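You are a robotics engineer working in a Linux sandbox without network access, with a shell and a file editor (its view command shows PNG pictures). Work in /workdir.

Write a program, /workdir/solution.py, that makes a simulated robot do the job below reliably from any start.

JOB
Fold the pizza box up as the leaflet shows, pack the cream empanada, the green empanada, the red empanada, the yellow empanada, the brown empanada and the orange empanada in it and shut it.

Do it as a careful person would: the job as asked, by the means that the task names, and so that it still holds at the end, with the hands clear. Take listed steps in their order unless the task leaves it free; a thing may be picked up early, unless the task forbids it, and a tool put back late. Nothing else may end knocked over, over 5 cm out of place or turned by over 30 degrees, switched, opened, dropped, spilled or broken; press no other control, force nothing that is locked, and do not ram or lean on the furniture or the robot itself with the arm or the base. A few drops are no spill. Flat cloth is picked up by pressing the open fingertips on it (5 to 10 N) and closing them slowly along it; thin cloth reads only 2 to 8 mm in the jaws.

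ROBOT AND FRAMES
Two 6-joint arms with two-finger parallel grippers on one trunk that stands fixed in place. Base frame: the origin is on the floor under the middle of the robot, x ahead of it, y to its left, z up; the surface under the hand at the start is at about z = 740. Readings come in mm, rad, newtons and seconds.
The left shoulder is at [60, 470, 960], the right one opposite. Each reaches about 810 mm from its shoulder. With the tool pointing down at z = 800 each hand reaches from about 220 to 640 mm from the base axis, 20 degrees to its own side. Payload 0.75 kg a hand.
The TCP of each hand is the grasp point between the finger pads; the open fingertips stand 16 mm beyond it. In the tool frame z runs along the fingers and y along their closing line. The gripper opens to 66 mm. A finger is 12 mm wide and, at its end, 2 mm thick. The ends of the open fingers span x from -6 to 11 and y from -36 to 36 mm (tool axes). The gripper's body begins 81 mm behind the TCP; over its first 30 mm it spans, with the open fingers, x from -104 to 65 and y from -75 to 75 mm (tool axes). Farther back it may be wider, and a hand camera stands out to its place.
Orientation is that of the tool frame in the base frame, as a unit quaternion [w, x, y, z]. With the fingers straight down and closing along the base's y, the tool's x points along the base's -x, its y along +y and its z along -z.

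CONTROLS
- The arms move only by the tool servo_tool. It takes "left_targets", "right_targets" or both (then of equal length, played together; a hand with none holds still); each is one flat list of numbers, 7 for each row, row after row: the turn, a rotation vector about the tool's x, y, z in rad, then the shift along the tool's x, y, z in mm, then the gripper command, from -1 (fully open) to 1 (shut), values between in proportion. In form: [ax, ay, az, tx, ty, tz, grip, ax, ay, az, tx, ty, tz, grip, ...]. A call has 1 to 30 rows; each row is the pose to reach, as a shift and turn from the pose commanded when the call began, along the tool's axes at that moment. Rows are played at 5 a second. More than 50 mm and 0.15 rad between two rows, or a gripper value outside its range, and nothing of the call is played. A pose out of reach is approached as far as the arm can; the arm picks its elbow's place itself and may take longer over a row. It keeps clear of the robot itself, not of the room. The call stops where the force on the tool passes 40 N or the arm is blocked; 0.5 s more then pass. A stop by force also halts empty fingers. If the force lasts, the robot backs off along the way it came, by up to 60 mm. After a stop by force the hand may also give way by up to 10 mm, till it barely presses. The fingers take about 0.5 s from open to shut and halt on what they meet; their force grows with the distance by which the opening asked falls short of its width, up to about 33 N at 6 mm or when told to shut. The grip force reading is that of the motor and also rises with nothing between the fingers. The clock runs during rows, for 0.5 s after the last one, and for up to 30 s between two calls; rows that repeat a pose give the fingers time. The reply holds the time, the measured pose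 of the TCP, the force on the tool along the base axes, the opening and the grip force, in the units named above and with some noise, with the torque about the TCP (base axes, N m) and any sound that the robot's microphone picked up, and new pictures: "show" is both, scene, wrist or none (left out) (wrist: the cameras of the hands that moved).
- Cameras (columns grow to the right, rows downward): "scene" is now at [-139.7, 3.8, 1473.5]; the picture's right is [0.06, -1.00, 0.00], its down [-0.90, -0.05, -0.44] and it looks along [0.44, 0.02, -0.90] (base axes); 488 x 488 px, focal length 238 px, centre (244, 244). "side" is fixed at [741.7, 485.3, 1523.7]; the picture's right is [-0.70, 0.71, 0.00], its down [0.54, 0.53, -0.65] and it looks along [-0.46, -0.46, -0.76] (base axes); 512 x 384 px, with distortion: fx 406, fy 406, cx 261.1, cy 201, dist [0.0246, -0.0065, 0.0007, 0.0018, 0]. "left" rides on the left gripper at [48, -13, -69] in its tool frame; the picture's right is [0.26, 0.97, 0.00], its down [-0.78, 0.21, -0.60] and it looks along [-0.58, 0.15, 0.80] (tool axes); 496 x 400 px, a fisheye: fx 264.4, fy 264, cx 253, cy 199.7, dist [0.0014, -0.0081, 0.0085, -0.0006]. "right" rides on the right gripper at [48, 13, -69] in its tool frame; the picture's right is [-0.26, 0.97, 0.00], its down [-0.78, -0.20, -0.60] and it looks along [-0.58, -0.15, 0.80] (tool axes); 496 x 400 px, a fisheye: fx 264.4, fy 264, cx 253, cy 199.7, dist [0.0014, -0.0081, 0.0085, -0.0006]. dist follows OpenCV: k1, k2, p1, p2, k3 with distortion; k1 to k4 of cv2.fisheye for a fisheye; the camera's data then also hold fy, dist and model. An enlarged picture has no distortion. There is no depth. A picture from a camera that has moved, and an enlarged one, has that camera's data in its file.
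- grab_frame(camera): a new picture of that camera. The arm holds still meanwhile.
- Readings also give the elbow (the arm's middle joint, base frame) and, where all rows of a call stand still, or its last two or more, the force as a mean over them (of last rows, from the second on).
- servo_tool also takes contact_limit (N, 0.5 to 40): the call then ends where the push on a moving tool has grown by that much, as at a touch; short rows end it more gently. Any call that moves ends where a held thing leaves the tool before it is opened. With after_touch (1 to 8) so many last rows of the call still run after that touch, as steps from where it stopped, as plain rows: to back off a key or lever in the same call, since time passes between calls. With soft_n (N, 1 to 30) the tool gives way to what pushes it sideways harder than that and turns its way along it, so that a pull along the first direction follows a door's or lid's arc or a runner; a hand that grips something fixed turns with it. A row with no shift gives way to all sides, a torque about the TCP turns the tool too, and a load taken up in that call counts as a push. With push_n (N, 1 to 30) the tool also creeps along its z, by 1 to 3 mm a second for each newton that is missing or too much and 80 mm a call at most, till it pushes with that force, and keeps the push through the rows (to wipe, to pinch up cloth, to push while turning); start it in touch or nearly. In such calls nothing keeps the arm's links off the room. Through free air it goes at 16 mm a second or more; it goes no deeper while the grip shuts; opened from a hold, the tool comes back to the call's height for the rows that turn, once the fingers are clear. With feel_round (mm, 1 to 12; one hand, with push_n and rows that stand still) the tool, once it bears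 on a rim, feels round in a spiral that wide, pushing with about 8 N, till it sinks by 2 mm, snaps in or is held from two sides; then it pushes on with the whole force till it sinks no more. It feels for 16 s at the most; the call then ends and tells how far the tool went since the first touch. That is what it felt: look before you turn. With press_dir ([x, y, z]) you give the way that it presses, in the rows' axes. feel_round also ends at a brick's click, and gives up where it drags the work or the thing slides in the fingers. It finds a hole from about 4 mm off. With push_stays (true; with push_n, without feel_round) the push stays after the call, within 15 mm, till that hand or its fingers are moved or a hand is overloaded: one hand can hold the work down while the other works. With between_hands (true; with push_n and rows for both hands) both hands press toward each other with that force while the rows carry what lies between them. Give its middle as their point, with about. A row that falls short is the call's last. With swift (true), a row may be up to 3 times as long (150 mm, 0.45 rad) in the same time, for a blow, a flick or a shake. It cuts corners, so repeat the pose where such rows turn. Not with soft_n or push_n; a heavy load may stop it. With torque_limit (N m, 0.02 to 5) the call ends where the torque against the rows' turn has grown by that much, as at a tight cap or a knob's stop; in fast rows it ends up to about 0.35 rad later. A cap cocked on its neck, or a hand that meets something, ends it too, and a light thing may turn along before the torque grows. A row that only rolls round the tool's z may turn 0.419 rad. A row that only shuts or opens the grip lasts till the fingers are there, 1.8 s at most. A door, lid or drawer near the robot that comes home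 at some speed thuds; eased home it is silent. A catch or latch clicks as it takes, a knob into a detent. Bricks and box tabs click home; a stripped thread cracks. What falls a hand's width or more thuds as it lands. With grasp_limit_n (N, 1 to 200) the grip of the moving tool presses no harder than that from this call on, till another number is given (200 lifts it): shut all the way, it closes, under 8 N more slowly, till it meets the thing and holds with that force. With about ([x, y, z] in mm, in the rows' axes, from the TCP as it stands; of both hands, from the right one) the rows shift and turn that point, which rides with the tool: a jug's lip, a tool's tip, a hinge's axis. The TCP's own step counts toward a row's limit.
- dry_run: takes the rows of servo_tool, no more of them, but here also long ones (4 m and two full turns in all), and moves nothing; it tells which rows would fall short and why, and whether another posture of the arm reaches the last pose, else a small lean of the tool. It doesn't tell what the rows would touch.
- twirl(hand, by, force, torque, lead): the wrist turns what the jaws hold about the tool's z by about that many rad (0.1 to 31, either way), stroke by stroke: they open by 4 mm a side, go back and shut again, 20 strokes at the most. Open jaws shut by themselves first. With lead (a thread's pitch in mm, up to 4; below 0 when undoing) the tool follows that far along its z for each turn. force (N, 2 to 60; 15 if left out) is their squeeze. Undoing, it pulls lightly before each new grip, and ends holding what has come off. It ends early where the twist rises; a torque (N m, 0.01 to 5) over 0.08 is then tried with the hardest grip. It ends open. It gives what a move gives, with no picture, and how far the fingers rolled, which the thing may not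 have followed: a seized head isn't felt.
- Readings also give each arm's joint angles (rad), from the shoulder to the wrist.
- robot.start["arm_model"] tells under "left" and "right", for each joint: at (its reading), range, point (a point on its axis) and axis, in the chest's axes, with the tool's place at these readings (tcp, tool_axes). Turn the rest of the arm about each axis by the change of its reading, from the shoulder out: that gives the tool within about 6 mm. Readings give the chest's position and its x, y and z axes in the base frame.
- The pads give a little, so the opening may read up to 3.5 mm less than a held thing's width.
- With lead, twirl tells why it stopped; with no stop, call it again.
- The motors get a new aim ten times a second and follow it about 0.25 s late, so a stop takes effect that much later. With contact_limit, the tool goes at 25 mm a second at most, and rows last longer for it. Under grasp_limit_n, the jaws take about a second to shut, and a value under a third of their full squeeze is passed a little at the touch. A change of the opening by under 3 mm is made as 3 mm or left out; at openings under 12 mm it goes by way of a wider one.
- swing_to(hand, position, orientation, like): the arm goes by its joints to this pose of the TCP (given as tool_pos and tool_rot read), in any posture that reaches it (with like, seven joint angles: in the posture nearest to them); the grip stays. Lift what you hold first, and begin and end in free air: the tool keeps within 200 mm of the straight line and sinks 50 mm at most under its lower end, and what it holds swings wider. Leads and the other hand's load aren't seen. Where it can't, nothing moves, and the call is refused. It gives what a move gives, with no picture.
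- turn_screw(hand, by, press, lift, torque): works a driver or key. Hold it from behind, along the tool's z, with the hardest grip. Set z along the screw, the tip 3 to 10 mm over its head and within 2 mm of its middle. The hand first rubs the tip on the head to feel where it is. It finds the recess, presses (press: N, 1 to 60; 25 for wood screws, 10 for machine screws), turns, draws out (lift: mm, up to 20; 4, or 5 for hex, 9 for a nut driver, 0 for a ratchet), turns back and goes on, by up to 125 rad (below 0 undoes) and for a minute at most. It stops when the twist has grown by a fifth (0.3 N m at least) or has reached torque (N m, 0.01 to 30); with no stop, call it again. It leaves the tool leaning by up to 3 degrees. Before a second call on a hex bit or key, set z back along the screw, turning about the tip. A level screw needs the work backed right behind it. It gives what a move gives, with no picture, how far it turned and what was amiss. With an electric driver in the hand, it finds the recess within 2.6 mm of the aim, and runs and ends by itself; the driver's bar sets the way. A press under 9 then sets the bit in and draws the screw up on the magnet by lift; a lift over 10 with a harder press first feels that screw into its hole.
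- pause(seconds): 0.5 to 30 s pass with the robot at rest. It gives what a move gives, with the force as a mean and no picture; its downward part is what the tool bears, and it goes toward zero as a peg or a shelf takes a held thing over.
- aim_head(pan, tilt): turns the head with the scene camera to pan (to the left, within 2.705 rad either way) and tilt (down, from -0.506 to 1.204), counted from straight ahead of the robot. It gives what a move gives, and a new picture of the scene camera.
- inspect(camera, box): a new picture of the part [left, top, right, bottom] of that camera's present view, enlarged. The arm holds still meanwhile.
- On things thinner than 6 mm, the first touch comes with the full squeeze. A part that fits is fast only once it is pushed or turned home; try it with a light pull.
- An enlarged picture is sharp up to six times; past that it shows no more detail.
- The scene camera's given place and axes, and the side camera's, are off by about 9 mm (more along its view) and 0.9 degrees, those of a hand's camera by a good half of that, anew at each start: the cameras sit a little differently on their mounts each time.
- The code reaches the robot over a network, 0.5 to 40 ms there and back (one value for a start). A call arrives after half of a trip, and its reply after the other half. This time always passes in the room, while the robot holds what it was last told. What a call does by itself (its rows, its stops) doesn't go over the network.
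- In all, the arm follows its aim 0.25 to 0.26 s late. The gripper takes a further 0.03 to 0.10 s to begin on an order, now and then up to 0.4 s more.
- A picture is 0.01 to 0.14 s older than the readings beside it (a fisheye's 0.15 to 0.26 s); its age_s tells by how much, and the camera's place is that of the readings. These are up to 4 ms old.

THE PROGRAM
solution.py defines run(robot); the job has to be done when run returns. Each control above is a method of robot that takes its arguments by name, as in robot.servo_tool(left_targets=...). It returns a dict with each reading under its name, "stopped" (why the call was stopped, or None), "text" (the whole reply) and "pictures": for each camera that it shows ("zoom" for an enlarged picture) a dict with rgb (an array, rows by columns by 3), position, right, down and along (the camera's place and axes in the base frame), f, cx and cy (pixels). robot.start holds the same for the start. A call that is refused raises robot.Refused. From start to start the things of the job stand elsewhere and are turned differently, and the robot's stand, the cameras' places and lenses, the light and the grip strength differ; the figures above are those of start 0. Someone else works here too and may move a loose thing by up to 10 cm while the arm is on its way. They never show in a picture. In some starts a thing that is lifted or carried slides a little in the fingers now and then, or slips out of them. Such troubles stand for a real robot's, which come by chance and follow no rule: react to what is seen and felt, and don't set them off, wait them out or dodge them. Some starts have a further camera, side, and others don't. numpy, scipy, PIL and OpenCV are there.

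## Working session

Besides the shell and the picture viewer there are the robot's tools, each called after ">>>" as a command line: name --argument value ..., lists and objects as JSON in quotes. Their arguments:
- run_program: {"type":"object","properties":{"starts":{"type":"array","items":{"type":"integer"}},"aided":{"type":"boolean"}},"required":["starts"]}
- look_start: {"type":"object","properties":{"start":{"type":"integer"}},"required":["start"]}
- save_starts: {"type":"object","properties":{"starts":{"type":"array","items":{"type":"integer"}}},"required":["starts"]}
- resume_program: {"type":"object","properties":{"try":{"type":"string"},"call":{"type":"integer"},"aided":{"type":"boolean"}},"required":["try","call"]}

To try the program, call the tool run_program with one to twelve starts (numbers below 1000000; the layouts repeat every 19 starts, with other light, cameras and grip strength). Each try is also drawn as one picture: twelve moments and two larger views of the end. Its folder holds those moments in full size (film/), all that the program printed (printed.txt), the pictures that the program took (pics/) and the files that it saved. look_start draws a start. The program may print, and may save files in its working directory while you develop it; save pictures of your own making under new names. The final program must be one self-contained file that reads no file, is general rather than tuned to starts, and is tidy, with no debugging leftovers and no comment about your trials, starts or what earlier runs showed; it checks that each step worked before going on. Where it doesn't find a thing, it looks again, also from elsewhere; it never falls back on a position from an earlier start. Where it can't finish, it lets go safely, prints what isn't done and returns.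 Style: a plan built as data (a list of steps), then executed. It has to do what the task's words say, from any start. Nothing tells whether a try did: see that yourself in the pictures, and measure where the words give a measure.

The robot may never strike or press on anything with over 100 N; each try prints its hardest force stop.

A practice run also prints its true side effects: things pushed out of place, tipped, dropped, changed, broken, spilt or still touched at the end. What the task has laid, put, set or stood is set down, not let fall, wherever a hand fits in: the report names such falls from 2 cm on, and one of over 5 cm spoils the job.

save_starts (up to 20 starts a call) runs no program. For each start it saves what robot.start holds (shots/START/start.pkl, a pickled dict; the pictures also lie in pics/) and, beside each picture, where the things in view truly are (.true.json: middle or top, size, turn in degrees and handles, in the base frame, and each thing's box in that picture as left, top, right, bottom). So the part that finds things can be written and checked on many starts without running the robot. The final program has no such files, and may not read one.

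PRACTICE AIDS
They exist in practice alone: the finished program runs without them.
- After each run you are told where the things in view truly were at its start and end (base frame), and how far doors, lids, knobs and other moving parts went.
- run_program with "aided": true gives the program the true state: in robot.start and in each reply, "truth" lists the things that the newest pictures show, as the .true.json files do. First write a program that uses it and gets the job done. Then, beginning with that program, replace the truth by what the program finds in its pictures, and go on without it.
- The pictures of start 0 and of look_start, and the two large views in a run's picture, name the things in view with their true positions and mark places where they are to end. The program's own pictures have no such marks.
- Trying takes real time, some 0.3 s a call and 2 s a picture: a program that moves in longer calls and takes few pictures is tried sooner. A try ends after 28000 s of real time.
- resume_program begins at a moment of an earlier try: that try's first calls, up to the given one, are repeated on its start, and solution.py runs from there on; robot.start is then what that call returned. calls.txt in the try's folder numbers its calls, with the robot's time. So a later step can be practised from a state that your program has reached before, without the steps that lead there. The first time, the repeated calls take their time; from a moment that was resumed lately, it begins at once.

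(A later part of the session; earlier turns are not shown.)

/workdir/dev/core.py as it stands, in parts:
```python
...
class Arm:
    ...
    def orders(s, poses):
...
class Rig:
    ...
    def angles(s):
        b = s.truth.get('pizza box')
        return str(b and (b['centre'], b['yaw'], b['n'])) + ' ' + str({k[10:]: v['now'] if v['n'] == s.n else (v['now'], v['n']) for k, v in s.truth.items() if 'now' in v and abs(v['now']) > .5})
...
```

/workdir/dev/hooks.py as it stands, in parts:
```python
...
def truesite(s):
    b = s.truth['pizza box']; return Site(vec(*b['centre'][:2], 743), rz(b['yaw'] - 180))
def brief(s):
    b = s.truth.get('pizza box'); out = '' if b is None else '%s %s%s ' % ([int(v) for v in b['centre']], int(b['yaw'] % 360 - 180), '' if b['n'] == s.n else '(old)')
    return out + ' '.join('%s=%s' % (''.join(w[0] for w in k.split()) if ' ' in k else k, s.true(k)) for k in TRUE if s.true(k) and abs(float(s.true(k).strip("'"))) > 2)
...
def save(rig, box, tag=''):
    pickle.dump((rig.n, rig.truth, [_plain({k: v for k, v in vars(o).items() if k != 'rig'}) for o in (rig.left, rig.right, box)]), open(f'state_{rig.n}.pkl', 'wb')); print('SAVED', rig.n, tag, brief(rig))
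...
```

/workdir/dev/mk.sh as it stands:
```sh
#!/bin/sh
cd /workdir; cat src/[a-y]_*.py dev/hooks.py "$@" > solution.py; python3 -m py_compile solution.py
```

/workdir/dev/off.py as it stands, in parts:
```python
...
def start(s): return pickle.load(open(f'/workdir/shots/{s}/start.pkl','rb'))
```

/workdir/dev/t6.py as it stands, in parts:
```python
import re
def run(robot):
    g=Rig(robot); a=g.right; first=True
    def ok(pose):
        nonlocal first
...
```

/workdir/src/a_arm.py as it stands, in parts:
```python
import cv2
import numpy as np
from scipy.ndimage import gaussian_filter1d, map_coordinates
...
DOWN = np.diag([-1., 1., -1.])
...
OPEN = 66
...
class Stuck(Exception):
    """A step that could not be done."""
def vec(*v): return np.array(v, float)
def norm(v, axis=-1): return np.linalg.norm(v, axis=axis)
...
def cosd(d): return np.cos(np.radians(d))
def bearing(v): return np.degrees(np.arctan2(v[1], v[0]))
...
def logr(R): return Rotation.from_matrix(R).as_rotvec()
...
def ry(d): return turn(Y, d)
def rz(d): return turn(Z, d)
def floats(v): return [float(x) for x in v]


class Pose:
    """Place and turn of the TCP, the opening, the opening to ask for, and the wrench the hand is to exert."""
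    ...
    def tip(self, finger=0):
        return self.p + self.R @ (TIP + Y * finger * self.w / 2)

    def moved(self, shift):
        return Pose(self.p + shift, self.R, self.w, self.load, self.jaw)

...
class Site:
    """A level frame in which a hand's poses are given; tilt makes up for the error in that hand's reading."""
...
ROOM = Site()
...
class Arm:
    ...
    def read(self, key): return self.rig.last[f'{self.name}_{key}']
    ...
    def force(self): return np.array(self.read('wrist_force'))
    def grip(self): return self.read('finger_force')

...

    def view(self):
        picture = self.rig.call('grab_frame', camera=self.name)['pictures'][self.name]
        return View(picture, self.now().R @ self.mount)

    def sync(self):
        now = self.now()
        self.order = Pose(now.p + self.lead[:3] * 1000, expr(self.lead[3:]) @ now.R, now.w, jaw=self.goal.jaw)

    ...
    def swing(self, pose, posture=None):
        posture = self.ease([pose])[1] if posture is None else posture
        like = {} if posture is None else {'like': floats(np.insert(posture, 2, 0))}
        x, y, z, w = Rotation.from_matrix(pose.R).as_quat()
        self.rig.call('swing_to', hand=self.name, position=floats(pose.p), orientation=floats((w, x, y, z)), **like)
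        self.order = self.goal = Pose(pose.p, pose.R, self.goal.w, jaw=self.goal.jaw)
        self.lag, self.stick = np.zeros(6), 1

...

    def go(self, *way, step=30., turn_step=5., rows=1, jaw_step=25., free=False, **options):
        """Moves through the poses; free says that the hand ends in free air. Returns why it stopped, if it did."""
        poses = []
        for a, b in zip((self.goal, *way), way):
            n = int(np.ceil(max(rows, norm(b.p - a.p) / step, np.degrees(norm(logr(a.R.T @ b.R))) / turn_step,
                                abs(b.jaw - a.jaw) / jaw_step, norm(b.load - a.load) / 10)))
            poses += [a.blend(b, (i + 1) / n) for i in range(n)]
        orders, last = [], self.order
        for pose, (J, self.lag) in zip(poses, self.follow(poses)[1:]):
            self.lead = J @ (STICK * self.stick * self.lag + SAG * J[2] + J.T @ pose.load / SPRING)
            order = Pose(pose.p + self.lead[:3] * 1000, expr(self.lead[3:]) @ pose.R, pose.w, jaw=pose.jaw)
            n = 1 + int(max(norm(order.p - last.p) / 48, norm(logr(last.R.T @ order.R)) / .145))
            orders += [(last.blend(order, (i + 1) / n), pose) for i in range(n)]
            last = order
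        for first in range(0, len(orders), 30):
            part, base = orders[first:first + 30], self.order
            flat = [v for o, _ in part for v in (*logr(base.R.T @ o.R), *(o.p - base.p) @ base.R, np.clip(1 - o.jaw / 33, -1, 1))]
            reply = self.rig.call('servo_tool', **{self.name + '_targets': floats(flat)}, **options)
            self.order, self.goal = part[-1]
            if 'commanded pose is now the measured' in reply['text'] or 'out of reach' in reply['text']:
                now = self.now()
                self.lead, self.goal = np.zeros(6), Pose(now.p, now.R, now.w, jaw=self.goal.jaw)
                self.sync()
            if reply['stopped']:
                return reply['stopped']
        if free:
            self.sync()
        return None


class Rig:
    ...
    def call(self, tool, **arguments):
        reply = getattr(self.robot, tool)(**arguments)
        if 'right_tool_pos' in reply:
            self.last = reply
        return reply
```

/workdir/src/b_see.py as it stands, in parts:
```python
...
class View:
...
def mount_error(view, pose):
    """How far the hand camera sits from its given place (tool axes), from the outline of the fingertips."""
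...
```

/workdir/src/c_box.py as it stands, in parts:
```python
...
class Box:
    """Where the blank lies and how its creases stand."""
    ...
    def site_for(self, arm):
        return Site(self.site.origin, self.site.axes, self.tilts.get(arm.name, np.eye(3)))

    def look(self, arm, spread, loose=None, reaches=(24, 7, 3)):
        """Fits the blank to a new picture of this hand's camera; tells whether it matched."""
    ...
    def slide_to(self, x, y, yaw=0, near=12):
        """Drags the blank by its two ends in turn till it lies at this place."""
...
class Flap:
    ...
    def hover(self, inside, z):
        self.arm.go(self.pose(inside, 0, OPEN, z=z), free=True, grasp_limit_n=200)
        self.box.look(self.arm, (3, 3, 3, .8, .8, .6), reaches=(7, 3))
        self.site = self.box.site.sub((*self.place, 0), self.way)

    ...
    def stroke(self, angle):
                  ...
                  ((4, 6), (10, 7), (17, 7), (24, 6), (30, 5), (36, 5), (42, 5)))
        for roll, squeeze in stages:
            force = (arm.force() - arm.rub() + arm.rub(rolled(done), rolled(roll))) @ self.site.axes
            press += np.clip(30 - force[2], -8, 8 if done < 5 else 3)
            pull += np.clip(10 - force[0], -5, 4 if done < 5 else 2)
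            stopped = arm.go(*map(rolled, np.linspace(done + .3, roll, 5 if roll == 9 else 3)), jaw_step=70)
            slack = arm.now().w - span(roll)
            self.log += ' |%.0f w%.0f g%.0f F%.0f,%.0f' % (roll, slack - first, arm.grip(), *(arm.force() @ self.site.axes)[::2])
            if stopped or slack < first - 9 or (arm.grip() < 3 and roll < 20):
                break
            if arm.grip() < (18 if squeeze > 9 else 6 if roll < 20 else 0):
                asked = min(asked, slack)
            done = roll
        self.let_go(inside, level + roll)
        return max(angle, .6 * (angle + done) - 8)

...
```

```bash
cd /workdir && python3 - <<'E'
s=open('src/a_arm.py').read()
s=s.replace('''    def view(self):
''','''    def view(self):
        self.rig.call('pause', seconds=.6)
''')
old=s[s.index("        for first in range(0, len(orders), 30):"):s.index("        if free:")]
new='''        while orders:
            part, base = orders[:30], self.order
            flat = [v for o, _ in part for v in (*logr(base.R.T @ o.R), *(o.p - base.p) @ base.R, np.clip(1 - o.jaw / 33, -1, 1))]
            reply = self.rig.call('servo_tool', **{self.name + '_targets': floats(flat)}, **options)
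            row = re.search(r'stopped in row (\\d+)', reply['text'])
            played = int(row[1]) if row else len(part)
            (self.order, self.goal), orders = part[played - 1], orders[played:]
            if 'commanded pose is now the measured' in reply['text'] or 'out of reach' in reply['text']:
                now = self.now()
                self.lead, self.goal = np.zeros(6), Pose(now.p, now.R, now.w, jaw=self.goal.jaw)
                self.sync()
            if reply['stopped'] and (carrying or 'held thing' not in reply['text']):
                return reply['stopped']
'''
s=s.replace(old,new).replace("jaw_step=25., free=False, **options","jaw_step=25., free=False, carrying=False, **options").replace("import cv2\n","import re\n\nimport cv2\n")
open('src/a_arm.py','w').write(s)
s=open('src/c_box.py').read()
s=s.replace("self.box.look(self.arm, (3, 3, 3, .8, .8, .6), reaches=(7, 3))","self.box.look(self.arm, (4, 4, 4, 1, 1, .7), reaches=(12, 5, 3))")
s=s.replace("slack < first - 9 or","slack < first - 14 or")
s+='''
# ---------------------------------------------------------------- turning an ear in

class Ear:
    """One fingertip holds the floor down beside the side wall; the other sweeps the ear round its upright crease."""

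    def __init__(self, box, name):
        self.box, self.arm, self.name = box, box.rig.right, name
        self.mirror = vec(1 if 'far' in name else -1, 1 if 'front' in name else -1, 1)
        self.anchor, self.site, choices = vec(88, 72, 0), box.site_for(self.arm), []
        for self.inner in (1, -1):
            ease, posture = self.arm.ease([self.pose(to) for to in self.sweep(148)[::3]])
            facing = self.attitude(vec(131, 121, 0), 10)[:, 0] @ (self.mirror * X)
            choices.append((min(ease, .3) + .1 * facing, self.inner, posture))
        _, self.inner, self.posture = max(choices, key=lambda choice: choice[0])

    def sweep(self, end):
        """Places of the outer fingertip, from outside the straight ear to where it has turned the ear by end."""
        way = [vec(131, 121, 0), vec(119, 128, 0), vec(106, 133, 0)]
        for fold in np.linspace(20, end, 12):
            out = rz(fold) @ vec(np.interp(fold, (20, 90, 150), (12, 2, 6)), np.interp(fold, (20, 90, 150), (30, 28, 30)), 0)
            way.append(vec(101.4, 103.1, 0) + out)
        return way

    def attitude(self, to, lean):
        return rz(bearing((to - self.anchor) * self.mirror)) @ ry(-lean) @ rz(90 * self.inner) @ DOWN

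    def pose(self, to, press=0, z=0):
        span = norm(to - self.anchor)
        lean = np.clip(np.degrees(np.arctan2(10, span)), 0, 17)
        return self.site.pose(self.anchor * self.mirror + Z * z, self.attitude(to, lean), min(OPEN, span / cosd(lean)), self.inner, (0, 0, -press))

    def sight(self, doubt):
        side = self.name.split()[0] + ' side'
        R = rz(90 * self.mirror[1]) @ rz(90 * self.inner) @ DOWN
        self.box.sight(self.arm, (vec(70, 90, 0) * self.mirror)[:2], R, {self.name: doubt, side: 4}, self.posture)
        self.site, self.posture = self.box.site, None
        return self.box.angles[self.name]

    def fold(self, wanted, end=148):
        arm, angle = self.arm, self.sight(2)
        for _ in range(3):
            if angle > wanted:
                return
            way = self.sweep(end)
            arm.go(self.pose(way[0], z=70), self.pose(way[0], z=7), free=True, grasp_limit_n=200)
            arm.go(self.pose(way[0], 10), self.pose(way[0], 20), step=5)
            shift = arm.now().tip(self.inner) - arm.goal.tip(self.inner)
            self.site, arm.goal = Site(self.site.origin + shift, self.site.axes, self.site.tilt), arm.goal.moved(shift)
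            log = 'land %s' % (shift @ self.site.axes)
            for part in (way[1:5], way[5:10], way[10:]):
                arm.go(*[self.pose(to, 20) for to in part], jaw_step=4, turn_step=4, show='wrist')
                log += ' |%s,%s w%.0f/%.0f g%.0f F%s' % (self.box.rig.true(self.name), self.box.rig.true(self.name.split()[0] + ' side'), arm.now().w, arm.goal.w, arm.grip(), np.round(arm.force() @ self.site.axes))
            back = way[-1:2:-2]
            arm.go(*[self.pose(to, 14) for to in back], self.pose(back[-1], z=4), self.pose(back[-1], z=80), jaw_step=8, free=True)
            self.box.angles[self.name] = .52 * end
            angle = self.sight(10)
            print('   ', self.name, log, '=> seen %.0f true %s' % (angle, self.box.rig.true(self.name)))
        raise Stuck(f'the {self.name} does not stay in')

'''
open('src/c_box.py','w').write(s)
E
cat > dev/t7.py <<'E'
def begin(robot):
    rig=Rig(robot); box=Box(rig,truesite(rig)); a=rig.right
    for arm in (rig.left,a): arm.mount,q=mount_error(View(robot.start['pictures'][arm.name]),arm.now())
    rig.left.swing(ROOM.pose((330,400,1030),DOWN,66))
    box.sight(a,(0,0),DOWN,swing=a.ease([box.site.pose((0,0,150),DOWN,66)])[1]); print('twist',box.twists,box.site.origin,brief(rig))
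    return rig,box
def run(robot):
    rig,box=begin(robot)
    for name,want,end in (('far side',72,143),('near side',72,143),('near front ear',60,148),('far front ear',60,148),('near back ear',55,140),('far back ear',55,140),('top',76,175)):
        t=time.time()
        try:
            box.slide_to(405,-250,near=18); k=(Ear if 'ear' in name.split() else Flap)(box,name); k.fold(want,end)
        except Stuck as e: print('STUCK',e)
        save(rig,box,name+' %.0fs'%(time.time()-t))
E
dev/mk.sh dev/t7.py
```

```text
(no output)
```

>>> run_program --starts '[4]' --aided true

```text
start 4: the program ran to its end; ended at 557 s after 424 calls; force stops 2, the hardest at 48 N; side effects: none; picture: runs/069_start4/film.png
truly, at the start (base frame, mm): pizza box middle [359.0, -200.0, 741.0], turned 179.0 degrees; empanada middle [427.0, 194.0, 754.0], turned -91.0 degrees; pizza box inside top [359.0, -201.0, 743.0], turned 179.0 degrees; empanada middle [436.0, 292.0, 754.0], turned -101.0 degrees; empanada middle [505.0, 187.0, 754.0], turned -98.0 degrees; empanada middle [514.0, 285.0, 754.0], turned -88.0 degrees; empanada middle [582.0, 179.0, 754.0], turned -90.0 degrees; empanada middle [592.0, 278.0, 754.0], turned -99.0 degrees; baking sheet middle [508.0, 236.0, 744.0], turned -95.0 degrees; pizza box front wall middle [360.0, -69.0, 741.0], turned to -0.0 degrees (shut 90.0, open 0.0); pizza box wall top middle [360.0, -42.0, 741.0], turned to 0.0 degrees (shut 90.0, open 0.0); pizza box inner wall middle [360.0, -15.0, 741.0], turned to 0.0 degrees (shut 90.0, open 0.0); pizza box right front ear middle [234.0, -66.0, 741.0], turned to -0.0 degrees (shut 90.0, open 0.0); pizza box left front ear middle [485.0, -69.0, 741.0], turned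 to -0.0 degrees (shut 90.0, open 0.0); pizza box right side middle [233.0, -199.0, 741.0], turned to 0.0 degrees (shut 90.0, open 0.0); pizza box left side middle [484.0, -201.0, 741.0], turned to 0.0 degrees (shut 90.0, open 0.0)
truly, at the end (base frame, mm): pizza box middle [362.0, -298.0, 742.0], turned -174.0 degrees; empanada middle [427.0, 194.0, 754.0], turned -91.0 degrees; pizza box inside top [362.0, -299.0, 743.0], turned -174.0 degrees; empanada middle [436.0, 292.0, 754.0], turned -101.0 degrees; empanada middle [505.0, 187.0, 754.0], turned -98.0 degrees; empanada middle [514.0, 285.0, 754.0], turned -88.0 degrees; empanada middle [582.0, 179.0, 754.0], turned -90.0 degrees; empanada middle [592.0, 278.0, 754.0], turned -99.0 degrees; pizza box inner wall middle [343.0, -114.0, 746.0], turned to 9.8 degrees (shut 90.0, open 0.0); pizza box left front ear middle [439.0, -177.0, 777.0], turned to 73.0 degrees (shut 90.0, open 0.0); pizza box wall top middle [346.0, -140.0, 742.0], turned to 2.1 degrees (shut 90.0, open 0.0); pizza box front wall middle [349.0, -168.0, 742.0], turned to -1.1 degrees (shut 90.0, open 0.0); pizza box right front ear middle [225.0, -179.0, 750.0], turned to -0.0 degrees (shut 90.0, open 0.0); pizza box left side middle [475.0, -286.0, 763.0], turned to 60.5 degrees (shut 90.0, open 0.0); pizza box right side middle [238.0, -310.0, 750.0], turned to 19.2 degrees (shut 90.0, open 0.0); pizza box left back ear middle [464.0, -399.0, 775.0], turned to 72.1 degrees (shut 90.0, open 0.0)
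truly, parts that move: pizza box front wall turns from 90 (shut) to 0 (open) degrees: -0 at the start, -2.6 to 0.8 on the way, -1.1 at the end; pizza box wall top turns from 90 (shut) to 0 (open) degrees: 0 at the start, -1.5 to 17.2 on the way, 2.1 at the end; pizza box inner wall turns from 90 (shut) to 0 (open) degrees: 0 at the start, 0 to 43.7 on the way, 9.8 at the end; pizza box right front ear turns from 90 (shut) to 0 (open) degrees: -0 at the start, -2.2 to 0.1 on the way, -0 at the end; pizza box left front ear turns from 90 (shut) to 0 (open) degrees: -0 at the start, -12.9 to 140.3 on the way, 73 at the end; pizza box right side turns from 90 (shut) to 0 (open) degrees: 0 at the start, 0 to 112.7 on the way, 19.2 at the end; pizza box left side turns from 90 (shut) to 0 (open) degrees: 0 at the start, 0 to 140.8 on the way, 60.5 at the end; pizza box back wall turns from 90 (shut) to 0 (open) degrees: -0 at the start, -0 to 0.2 on the way, -0 at the end
4,25 |10 w-3 g11 F10,32 |17 w-3 g10 F10,29 |24 w-2 g9 F12,33 |30 w-2 g6 F9,30 |36 w-2 g8 F11,29 |42 w-2 g10 F10,31 => exp 25 seen 28 true 26
  [201] stopped in row 4 (right hand): the force on the tool passed its limit at 40 N (the readings are from after the stop); the commande
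    near side flatten d18 |w59/59 g0 F-0,3 => exp 63 seen 30 true 27
  [213] stopped in row 6 (right hand): the held thing left the tool; the commanded pose is now the measured one
  [218] weak fit (132, np.float64(0.34))
    near side flatten d19 |w39/37 g7 F7,11 |w36/30 g15 F12,23 |w10/11 g0 F0,13 => exp 64 seen 80 true 60
SAVED 218 near side 166s [433, -279, 742] -5 fs=76 ns=60
    near front ear land [-3.5  1.8 -0.3] |-0,1 w65/63 g0 F[ 2.  4. 13.] |-0,0 w36/38 g0 F[ 3.  6. 10.] |-0,1 w13/12 g0 F[ 3.  7. 10.] => seen 92 true 0
SAVED 249 near front ear 58s [428, -257, 742] -4 fs=76 ns=18
    far front ear land [-2.   0.9 -0.4] |44,82 w65/63 g0 F[ 7.  4. 12.] |105,64 w36/38 g0 F[-8. -5. 21.] |140,58 w11/12 g0 F[-8. -4. 20.] => seen 94 true 74
SAVED 280 far front ear 62s [416, -247, 742] -1 fs=60 ns=18 ffe=74
    near back ear land [-2.4 -6.3 -1.1] |-1,18 w65/63 g0 F[-3. -2. 19.] |-1,18 w40/40 g0 F[-1. -6. 23.] |-1,18 w14/16 g0 F[ 5. -1. 12.] => seen 84 true -1
SAVED 293 near back ear 29s [411, -245, 742] -1 fs=60 ns=18 ffe=74'
    far back ear land [ 2.7 -1.   0.7] |23,75 w63/63 g0 F[-5. -1. 21.] |95,60 w39/40 g0 F[-4. -0. 21.] |141,52 w16/16 g0 F[-7. -3. 24.] => seen 73 true 73
SAVED 306 far back ear 33s [422, -231, 742] -12 fs=60 ns=19 ffe=73 fbe=73
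  [349] weak fit (41, np.float64(0.36))
    top d6 w1.2 g10 |3 w-4 g7 F10,23 |6 w-4 g7 F11,28 |9 w-4 g23 F12,29 |13 w-4 g22 F9,29 |18 w-4 g22 F10,35 |24 w-4 g12 F12,26 |30 w-4 g6 F11,27 |36 w-4 g5 F10,27 |42 w-4 g3 F9,29 => exp 17 seen 13 true 2
  [373] weak fit (45, np.float64(0.34))
    top d7 w1.4 g10 |4 w-0 g14 F14,25 |10 w-2 g11 F11,29 |17 w-2 g10 F12,28 |24 w-2 g8 F11,29 |30 w-2 g7 F9,28 |36 w-3 g4 F9,29 |42 w-3 g2 F9,24 => exp 25 seen 23 true 3
  [391] weak fit (51, np.float64(0.3))
    top d7 w-0.1 g7 |4 w-0 g14 F10,23 |10 w-4 g7 F10,32 |17 w-4 g6 F15,27 |24 w-8 g2 F10,27 |30 w-12 g0 F8,29 |36 w-14 g0 F11,25 |42 w-13 g0 F9,27 => exp 31 seen 27 true 2
  [409] weak fit (47, np.float64(0.31))
  [418] weak fit (132, np.float64(0.31))
  [421] weak fit (160, np.float64(0.31))
  [424] weak fit (69, np.float64(0.31))
STUCK the box is not to be seen where it was
SAVED 424 top 209s [362, -298, 742] 6 fs=60 ns=19 inner=10 ffe=73 fbe=72
```

```bash
cd /workdir; ls; wc -l src/* dev/*.py; cat src/a_arm.py
```

```text
__pycache__
dev
pics
runs
shots
solution.py
src
start0
tmp
   222 src/a_arm.py
   200 src/b_see.py
   284 src/c_box.py
   163 dev/core.py
    25 dev/e1.py
    16 dev/e10.py
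    16 dev/e11.py
    23 dev/e12.py
    21 dev/e13.py
    22 dev/e2.py
    25 dev/e3.py
    31 dev/e4.py
    33 dev/e5.py
    23 dev/e6.py
    22 dev/e7.py
    27 dev/e8.py
     9 dev/e9.py
    49 dev/fit.py
    24 dev/fitlib.py
     6 dev/fits.py
    55 dev/hooks.py
    18 dev/kin.py
    96 dev/lib0.py
    16 dev/m.py
    27 dev/off.py
    14 dev/p1.py
    22 dev/p2.py
     8 dev/p3.py
    19 dev/p4.py
    25 dev/p5.py
    32 dev/p6.py
     6 dev/p7.py
    95 dev/prim.py
   126 dev/see.py
    18 dev/t1.py
    33 dev/t2.py
    26 dev/t3.py
    54 dev/t4.py
     8 dev/t5.py
    28 dev/t6.py
    14 dev/t7.py
  1981 total
import re

import cv2
import numpy as np
from scipy.ndimage import gaussian_filter1d, map_coordinates
from scipy.spatial.transform import Rotation

# ---------------------------------------------------------------- geometry (mm, degrees)

X, Y, Z = np.eye(3)
DOWN = np.diag([-1., 1., -1.])
TIP = np.array([5.4, 0, 16])
OPEN = 66
TABLE = 740
CARD = 3


class Stuck(Exception):
    """A step that could not be done."""


def vec(*v): return np.array(v, float)
def norm(v, axis=-1): return np.linalg.norm(v, axis=axis)
def unit(v): return np.asarray(v, float) / norm(v)
def sind(d): return np.sin(np.radians(d))
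def cosd(d): return np.cos(np.radians(d))
def bearing(v): return np.degrees(np.arctan2(v[1], v[0]))
def wrap(d): return (d + 180) % 360 - 180
def expr(v): return Rotation.from_rotvec(np.asarray(v, float)).as_matrix()
def logr(R): return Rotation.from_matrix(R).as_rotvec()
def turn(axis, d): return expr(unit(axis) * np.radians(d))
def rx(d): return turn(X, d)
def ry(d): return turn(Y, d)
def rz(d): return turn(Z, d)
def floats(v): return [float(x) for x in v]


class Pose:
    """Place and turn of the TCP, the opening, the opening to ask for, and the wrench the hand is to exert."""

    def __init__(self, p, R, w, load=np.zeros(6), jaw=None):
        self.p, self.R, self.w, self.load = np.array(p, float), R, w, load
        self.jaw = w if jaw is None else jaw

    def tip(self, finger=0):
        return self.p + self.R @ (TIP + Y * finger * self.w / 2)

    def moved(self, shift):
        return Pose(self.p + shift, self.R, self.w, self.load, self.jaw)

    def blend(self, other, t):
        def mix(a, b): return a + (b - a) * t
        return Pose(mix(self.p, other.p), self.R @ expr(logr(self.R.T @ other.R) * t), mix(self.w, other.w),
                    mix(self.load, other.load), mix(self.jaw, other.jaw))


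class Site:
    """A level frame in which a hand's poses are given; tilt makes up for the error in that hand's reading."""

    def __init__(self, origin=np.zeros(3), axes=np.eye(3), tilt=np.eye(3)):
        self.origin, self.axes, self.tilt = origin, axes, tilt

    def sub(self, at, way=0):
        return Site(self.world(at), self.axes @ rz(way), self.tilt)

    def world(self, at):
        return self.origin + self.axes @ np.asarray(at, float)

    def local(self, point):
        return (point - self.origin) @ self.axes

    def pose(self, at, R, w, finger=0, force=(0, 0, 0), moment=(0, 0, 0), jaw=None):
        """The pose that has one fingertip (or, for finger 0, the middle between the tips) at a place."""
        R = self.tilt @ self.axes @ R
        lever, force = R @ (TIP + Y * finger * w / 2), self.axes @ force
        load = np.r_[force, np.cross(lever / 1000, force) + self.axes @ moment]
        return Pose(self.world(at) - lever, R, w, load, jaw)


ROOM = Site()

# ---------------------------------------------------------------- arms

JOINTS = [0, 1, 3, 4, 5, 6]
SPRING = vec(68, 330, 190, 70, 80, 25)              # N m per rad
STICK = vec(3.7, 11.3, 9.5, 5, 3, 8) / 1000         # rad that a joint lags by its friction
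SAG = vec(0, 36, 20, 50, 45, 0) / 1000              # rad per metre of lever under the hand's weight


class Arm:
    """One arm. Its orders lead the wanted poses by what the soft joints will give."""

    def __init__(self, rig, name):
        self.rig, self.name = rig, name
        model, chest = rig.arm_model[name], np.array(rig.last['chest position'])
        self.axes = [unit(model['axis'][j]) for j in JOINTS]
        self.points = [chest + model['point'][j] for j in JOINTS]
        self.rest, self.limits = np.array(model['at'])[JOINTS], np.array(model['range'])[JOINTS]
        self.tcp, self.frame = chest + model['tcp'], Rotation.from_matrix(np.array(model['tool_axes']).T).as_matrix()
        self.lag, self.lead, self.stick = np.zeros(6), np.zeros(6), 1
        self.mount = np.zeros(3)
        self.goal = self.now()
        self.sync()

    def read(self, key): return self.rig.last[f'{self.name}_{key}']
    def joints(self): return np.array(self.read('joint angles'))[JOINTS]
    def force(self): return np.array(self.read('wrist_force'))
    def grip(self): return self.read('finger_force')

    def now(self):
        w, x, y, z = self.read('tool_rot')
        return Pose(self.read('tool_pos'), Rotation.from_quat([x, y, z, w]).as_matrix(), self.read('width'))

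    def view(self):
        self.rig.call('pause', seconds=.6)
        picture = self.rig.call('grab_frame', camera=self.name)['pictures'][self.name]
        return View(picture, self.now().R @ self.mount)

    def sync(self):
        now = self.now()
        self.order = Pose(now.p + self.lead[:3] * 1000, expr(self.lead[3:]) @ now.R, now.w, jaw=self.goal.jaw)

    def forward(self, q):
        R, t, joints = np.eye(3), np.zeros(3), []
        for axis, point, angle in zip(self.axes, self.points, q - self.rest):
            a, p = R @ axis, R @ point + t
            Q = expr(a * angle)
            R, t = Q @ R, Q @ (t - p) + p
            joints.append((a, p))
        tcp, (axes, points) = R @ self.tcp + t, np.moveaxis(joints, 1, 0)
        return tcp, R @ self.frame, np.c_[np.cross(axes, tcp - points) / 1000, axes].T

    def solve(self, pose, q):
        for _ in range(25):
            p, R, J = self.forward(q)
            error = np.r_[(pose.p - p) / 1000, logr(pose.R @ R.T)]
            if np.abs(error).max() < 5e-5:
                break
            step = J.T @ np.linalg.solve(J @ J.T + 1e-6 * np.eye(6), error)
            q = q + step * min(1, .4 / np.abs(step).max())
        return q, J, np.abs(error).max() < 1e-3

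    def ease(self, poses):
        """How far (rad) the joints stay from their ends along these poses, and the posture for the first."""
        q = vec(np.radians(bearing(poses[0].p - self.points[0])), .3, 1.4, 0, 1.4, 0)
        q[5] = np.radians(bearing(self.forward(q)[1].T @ poses[0].R[:, 0]))
        path = []
        for pose in poses:
            q, _, reached = self.solve(pose, q)
            if not reached:
                return -9, None
            path.append(q)
        path = np.array(path)
        path[:, 5] -= 2 * np.pi * np.round((path[:, 5].max() + path[:, 5].min()) / 4 / np.pi)
        return min((path - self.limits[:, 0]).min(), (self.limits[:, 1] - path).min(), np.abs(path[:, 4]).min()), path[0]

    def swing(self, pose, posture=None):
        posture = self.ease([pose])[1] if posture is None else posture
        like = {} if posture is None else {'like': floats(np.insert(posture, 2, 0))}
        x, y, z, w = Rotation.from_matrix(pose.R).as_quat()
        self.rig.call('swing_to', hand=self.name, position=floats(pose.p), orientation=floats((w, x, y, z)), **like)
        self.order = self.goal = Pose(pose.p, pose.R, self.goal.w, jaw=self.goal.jaw)
        self.lag, self.stick = np.zeros(6), 1

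    def follow(self, poses):
        """The Jacobian and the joints' lag at each of these poses."""
        (q, J, _), lag = self.solve(self.goal, self.joints()), self.lag
        states = [(J, lag)]
        for pose in poses:
            after, J, _ = self.solve(pose, q)
            lag, q = np.clip(lag + (after - q) / .002, -1, 1), after
            states.append((J, lag))
        return states

    def rub(self, *poses):
        """The force that the joints' friction adds to the reading: now, or after these poses."""
        J, lag = self.follow(poses)[-1]
        return -np.linalg.solve(J.T, SPRING * STICK * self.stick * lag)[:3]

    def go(self, *way, step=30., turn_step=5., rows=1, jaw_step=25., free=False, carrying=False, **options):
        """Moves through the poses; free says that the hand ends in free air. Returns why it stopped, if it did."""
        poses = []
        for a, b in zip((self.goal, *way), way):
            n = int(np.ceil(max(rows, norm(b.p - a.p) / step, np.degrees(norm(logr(a.R.T @ b.R))) / turn_step,
                                abs(b.jaw - a.jaw) / jaw_step, norm(b.load - a.load) / 10)))
            poses += [a.blend(b, (i + 1) / n) for i in range(n)]
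        orders, last = [], self.order
        for pose, (J, self.lag) in zip(poses, self.follow(poses)[1:]):
            self.lead = J @ (STICK * self.stick * self.lag + SAG * J[2] + J.T @ pose.load / SPRING)
            order = Pose(pose.p + self.lead[:3] * 1000, expr(self.lead[3:]) @ pose.R, pose.w, jaw=pose.jaw)
            n = 1 + int(max(norm(order.p - last.p) / 48, norm(logr(last.R.T @ order.R)) / .145))
            orders += [(last.blend(order, (i + 1) / n), pose) for i in range(n)]
            last = order
        while orders:
            part, base = orders[:30], self.order
            flat = [v for o, _ in part for v in (*logr(base.R.T @ o.R), *(o.p - base.p) @ base.R, np.clip(1 - o.jaw / 33, -1, 1))]
            reply = self.rig.call('servo_tool', **{self.name + '_targets': floats(flat)}, **options)
            row = re.search(r'stopped in row (\d+)', reply['text'])
            played = int(row[1]) if row else len(part)
            (self.order, self.goal), orders = part[played - 1], orders[played:]
            if 'commanded pose is now the measured' in reply['text'] or 'out of reach' in reply['text']:
                now = self.now()
                self.lead, self.goal = np.zeros(6), Pose(now.p, now.R, now.w, jaw=self.goal.jaw)
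                self.sync()
            if reply['stopped'] and (carrying or 'held thing' not in reply['text']):
                return reply['stopped']
        if free:
            self.sync()
        return None


class Rig:
    def __init__(self, robot):
        self.robot, self.last, self.arm_model = robot, robot.start, robot.start['arm_model']
        self.left, self.right = Arm(self, 'left'), Arm(self, 'right')

    def call(self, tool, **arguments):
        reply = getattr(self.robot, tool)(**arguments)
        if 'right_tool_pos' in reply:
            self.last = reply
        return reply
```

```bash
cd /workdir; cat src/b_see.py
```

```text
# ---------------------------------------------------------------- the blank: origin on its floor, y toward the front wall

# name: parent, a point of the crease, the way out from the crease, outline
PANELS = {
    'floor': (None, None, None, [(-101.4, -106.6), (101.4, -106.6), (101.4, 106.6), (-101.4, 106.6)]),
    'front': ('floor', (0, 106.6), 90, [(102, 106.6), (102, 154.7), (-102, 154.7), (-102, 106.6)]),
    'top': ('front', (0, 154.7), 90, [(99, 154.7), (99, 161.4), (-99, 161.4), (-99, 154.7)]),
    'inner': ('top', (0, 161.4), 90, [(99, 161.4), (96.5, 207.3), (-96.5, 207.3), (-99, 161.4)]),
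    'back': ('floor', (0, -106.6), -90, [(102, -106.6), (102, -155), (-102, -155), (-102, -106.6)]),
    'lid': ('back', (0, -155), -90, [(97, -155), (97, -358), (-97, -358), (-97, -155)]),
    'flap': ('lid', (0, -358), -90, [(92.5, -358), (81, -398), (-81, -398), (-92.5, -358)]),
}
for _side, _e in (('far', 1), ('near', -1)):
    for _name, _parent, _point, _way, _outline in (
            ('side', 'floor', (101.4, 0), 90 - 90 * _e, [(101.4, 103.1), (149, 103.1), (149, -103.1), (101.4, -103.1)]),
            ('front ear', _side + ' side', (0, 103.1), 90, [(105, 103.1), (105, 163), (138, 163), (148, 142), (148, 103.1)]),
            ('back ear', _side + ' side', (0, -103.1), -90, [(105, -103.1), (105, -158), (138, -158), (148, -139), (148, -103.1)]),
            ('wing', 'lid', (97, 0), 90 - 90 * _e, [(97, -161), (114, -171), (137, -204), (137, -337), (97, -351)])):
        PANELS[f'{_side} {_name}'] = (_parent, (_point[0] * _e, _point[1]), _way, [(x * _e, y) for x, y in _outline])


def panel_frames(angles):
    """The turn and shift that take each panel from the flat blank to its folded place."""
    frames = {'floor': (np.eye(3), np.zeros(3))}
    for name, (parent, point, way, _) in PANELS.items():
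        if parent:
            (R, t), Q, p = frames[parent], turn(rz(way) @ -Y, angles.get(name, 0)), vec(*point, -CARD / 2)
            frames[name] = (R @ Q, R @ (p - Q @ p) + t)
    return frames


def blank_pieces():
    """The creases, cut edges and slots in short pieces: panel, kind, middle, run."""
    lines = [('floor', (37.5 * e, y), (74.5 * e, y), 'edge') for e in (1, -1) for y in (97.3, 102.5)]
    for name, (parent, _, _, outline) in PANELS.items():
        if parent:
            lines.append((parent, outline[-1], outline[0], name))
            for a, b in zip(outline, outline[1:]):
                middle = (vec(*a) + b) / 2
                if not any(p == name and abs((middle - q) @ rz(way)[:2, 0]) < .1 for p, q, way, _ in PANELS.values()):
                    lines.append((name, a, b, 'edge'))
    pieces = []
    for panel, a, b, kind in lines:
        a, b = vec(*a, -CARD / 2 * (kind == 'edge')), vec(*b, -CARD / 2 * (kind == 'edge'))
        n = int(round(norm(b - a) / 20))
        pieces += [(panel, kind, a + (b - a) * (i + .5) / n, (b - a) / n) for i in range(n)]
    return (np.array(column) for column in zip(*pieces))


OWNERS, KINDS, MIDDLES, RUNS = blank_pieces()


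def folded_pieces(frames):
    R, t = (np.array([frames[name][k] for name in OWNERS]) for k in (0, 1))
    return np.einsum('nij,nj->ni', R, MIDDLES) + t, np.einsum('nij,nj->ni', R, RUNS), R[:, :, 2]


def hidden(points, eye, frames):
    """Which of the pieces lie behind another panel."""
    result = np.zeros(len(points), bool)
    for name, (R, t) in frames.items():
        a, e = ((p - t) @ R + Z * CARD / 2 for p in (points, eye))
        k = a[:, 2] / (a[:, 2] - e[2] + 1e-9)
        outline = np.array(PANELS[name][3])
        run, to = np.roll(outline, -1, 0) - outline, (a + (e - a) * k[:, None])[:, None, :2] - outline
        side = run[:, 0] * to[..., 1] - run[:, 1] * to[..., 0]
        result |= (k * norm(e - a) > 4) & (k < 1) & ((side > 0).all(1) | (side < 0).all(1)) & (OWNERS != name)
    return result


# ---------------------------------------------------------------- pictures

class View:
    def __init__(self, picture, shift=np.zeros(3)):
        self.camera, self.rgb = picture, np.ascontiguousarray(picture['rgb'])
        self.R = Rotation.from_matrix(np.array([picture[k] for k in ('right', 'down', 'along')]).T).as_matrix()
        self.p = np.array(picture['position'], float) + shift
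        self.log = np.log(self.rgb.astype(np.float32) + 8)
        light = cv2.GaussianBlur(self.rgb.max(2), (0, 0), 1)
        dark = cv2.morphologyEx((light < .5 * np.percentile(light, 65)).astype(np.uint8), cv2.MORPH_OPEN, np.ones((7, 7)))
        self.clear = 1 - cv2.dilate(dark, np.ones((9, 9))).astype(np.float32)

    def pixels(self, points):
        camera = self.camera
        x, y, z = np.moveaxis((points - self.p) @ self.R, -1, 0)
        if camera.get('model') == 'fisheye':
            r = np.hypot(x, y) + 1e-9
            t = np.arctan2(r, z)
            k = t * np.polyval([*camera['dist'][::-1], 1], t * t) / r
        else:
            k = 1 / np.maximum(z, 1)
        return np.stack([camera['cx'] + camera['f'] * x * k, camera['cy'] + camera.get('fy', camera['f']) * y * k], -1) - .5

    def sample(self, image, points):
        """What the image shows at these points of the room."""
        at = self.pixels(points).astype(np.float32)
        values = cv2.remap(image, at.reshape(-1, at.shape[-2], 2), None, cv2.INTER_LINEAR)
        return values.reshape(at.shape[:-1] + image.shape[2:])


def mount_error(view, pose):
    """How far the hand camera sits from its given place (tool axes), from the outline of the fingertips."""
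    corners = np.array([(14.8, 9.5, -4), (10.5, .3, 15.6), (.3, 0, 16), (-3.5, 0, -4)]) + Y * pose.w / 2
    edges = np.array([np.linspace(a, b, 8)[1:-1] for a, b in zip(corners, corners[1:])])
    edges = pose.p + np.concatenate([edges, edges * (1, -1, 1)]) @ pose.R.T
    at = view.pixels(edges)
    out = (at[:, -1] - at[:, 0])[:, ::-1] * (1, -1)
    within = np.repeat(view.pixels(pose.p + np.array([(6, e * (pose.w / 2 + 1), 6) for e in (1, -1)]) @ pose.R.T), 3, 0)
    out *= (np.sign(((at.mean(1) - within) * out).sum(1)) / norm(out))[:, None]
    best = np.zeros(3)
    for span, count, blur in ((20, 33, 2), (2.5, 21, .8)):
        grey = cv2.GaussianBlur(view.rgb.mean(2).astype(np.float32), (0, 0), blur)
        shifts = best + np.stack(np.meshgrid(*[np.linspace(-span, span, count)] * 3), -1).reshape(-1, 3)
        at = view.pixels(edges - (shifts @ pose.R.T)[:, None, None])
        inside, outside = (map_coordinates(grey, np.moveaxis(at + e * blur * out[:, None], -1, 0)[::-1], order=1) for e in (-1, 1))
        scores = np.sqrt(np.maximum(outside - inside, 0) / np.percentile(grey, 65)).mean(2)
        best, worst_edge = shifts[scores.mean(1).argmax()], scores[scores.mean(1).argmax()].min()
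    return best, worst_edge


def evidence(view, c, B, angles, reach):
    """For each piece in sight: how much the picture looks like it at each sideways offset.

    Offsets go in half steps; a step is a millimetre close to the camera and grows with the distance."""
    frames, eye = panel_frames(angles), (view.p - c) @ B
    middle, run, up = folded_pieces(frames)
    far, normal = norm(middle - eye), np.cross(middle - eye, run)
    facing = np.abs((up * (middle - eye)).sum(1)) / far
    seen = ~hidden(middle, eye, frames) & (view.sample(view.clear, (c + middle @ B.T)[None])[0] > .9)
    seen = np.flatnonzero(seen & (norm(normal) / far > 7) & (eye[2] / far > .35) & ((KINDS == 'edge') | (facing > .3)))
    size = np.maximum(1, far / view.camera['f'])
    normal, offsets = normal / norm(normal)[:, None], np.arange(-reach - 8, reach + 8.1, .5)
    scores = np.zeros((len(seen), len(offsets)))
    for row, i in zip(scores, seen):
        points = middle[i] + np.linspace(-.45, .45, 10)[:, None, None] * run[i] + offsets[:, None] * size[i] * normal[i]
        profile, clear = (view.sample(image, c + points @ B.T).mean(0) for image in (view.log, view.clear))
        grey, pixel = profile.mean(1), .8 * far[i] / view.camera['f']
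        fine, wide = (2 * np.hypot(width, pixel) / size[i] for width in (.7, 2.2 * facing[i]))
        step = gaussian_filter1d(profile, fine, 0, 1) * fine * 2.5
        line, valley = (np.maximum(gaussian_filter1d(grey, s, 0, 2), 0) * s * s for s in (fine, wide))
        edge = np.abs(step.mean(1)) + np.abs(step[:, 0] - step[:, 2]) + 2 * line
        response = edge if KINDS[i] == 'edge' else 3 * valley + .5 * edge * (angles.get(KINDS[i], 0) > 20)
        response = gaussian_filter1d(response, 1.2) * cv2.erode((clear > .95).astype(np.uint8), np.ones((5, 1)))[:, 0]
        row[:] = response ** 2 / (cv2.dilate(response, np.ones((17, 1)))[:, 0] ** 2 + .05 ** 2)
    return seen, middle[seen], (normal / size[:, None])[seen], scores[:, 16:-16]


def fit_blank(view, c, B, angles, pivot, spread, loose, reaches):
    """Moves and folds the model till it matches the picture.

    spread is the doubt in the pose (three shifts, three turns about the pivot), loose that in single creases."""
    angles, sigma = dict(angles), np.r_[spread[:3], np.radians(spread[3:]), list(loose.values())]
    total, cover, chance = np.zeros(len(sigma)), np.diag(sigma ** 2), np.random.default_rng(0)
    for reach in reaches:
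        seen, middle, normal, scores = evidence(view, c, B, angles, reach)
        if len(seen) < 8:
            return None
        bent = [folded_pieces(panel_frames({**angles, name: angles.get(name, 0) + 1}))[0][seen] for name in loose]
        J = np.column_stack([normal @ B.T, np.cross(c + middle @ B.T - pivot, normal @ B.T),
                             *[((b - middle) * normal).sum(1) for b in bent]])
        tries = chance.multivariate_normal(np.zeros(len(sigma)), cover, 400 if reach == reaches[0] else 40)
        tries[0], rows = 0, np.arange(len(seen))
        for blur in np.geomspace(min(reach / 5, 5), .6, 6):
            mass, slope = (gaussian_filter1d(scores, 2 * blur, 1, order, mode='constant') for order in (0, 1))
            for _ in range(4):
                at = np.round((tries @ J.T + reach) * 2).astype(int)
                inside, at = (at >= 0) & (at <= 4 * reach), np.clip(at, 0, 4 * reach)
                match = mass[rows, at] * inside
                weight = match / (match + .15) / (blur ** 2 + 1)
                target = at / 2 - reach + slope[rows, at] * 2 * blur ** 2 / (match + 1e-3)
                H = (weight[:, None] * J.T) @ J + np.diag(sigma ** -2.)
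                tries = np.linalg.solve(H, ((weight * target) @ J - total / sigma ** 2)[..., None])[..., 0]
        best = (((match - scores.mean(1)) * inside).sum(1) - .25 * (((tries + total) / sigma) ** 2).sum(1)).argmax()
        change, cover = tries[best], np.linalg.inv(H[best])
        total, Q = total + change, expr(change[3:6])
        c, B = pivot + Q @ (c - pivot) + change[:3], Q @ B
        for name, more in zip(loose, change[6:]):
            angles[name] = angles.get(name, 0) + more
    return {'c': c, 'B': B, 'angles': angles, 'doubt': np.sqrt(np.diag(cover)), 'seen': seen, 'match': match[best]}


def crease_angle(view, c, B, angles, name, low, high):
    """The angle between low and high at which a panel's cut edges match the picture best, and how well."""
    own = np.flatnonzero((KINDS == 'edge') & np.array([name in lineage(owner) for owner in OWNERS]))
    candidates, merit = np.arange(low, high + 1, 1.), []
    for centre in candidates[::5] + 2:
        seen, middle, normal, scores = evidence(view, c, B, {**angles, name: centre}, 6)
        rows = np.flatnonzero(np.isin(seen, own))
        for angle in centre + np.arange(-2, 3):
            shift = ((folded_pieces(panel_frames({**angles, name: angle}))[0][seen] - middle) * normal).sum(1)
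            at = np.clip(np.round(shift * 2).astype(int) + 12, 0, 24)
            merit.append(gaussian_filter1d(scores, 1.5, 1)[rows, at[rows]].sum() / (len(rows) + 2))
    merit = gaussian_filter1d(np.array(merit)[:len(candidates)], 1)
    return candidates[merit.argmax()], merit.max()


def lineage(name):
    return [name] + lineage(PANELS[name][0]) if name else []
```

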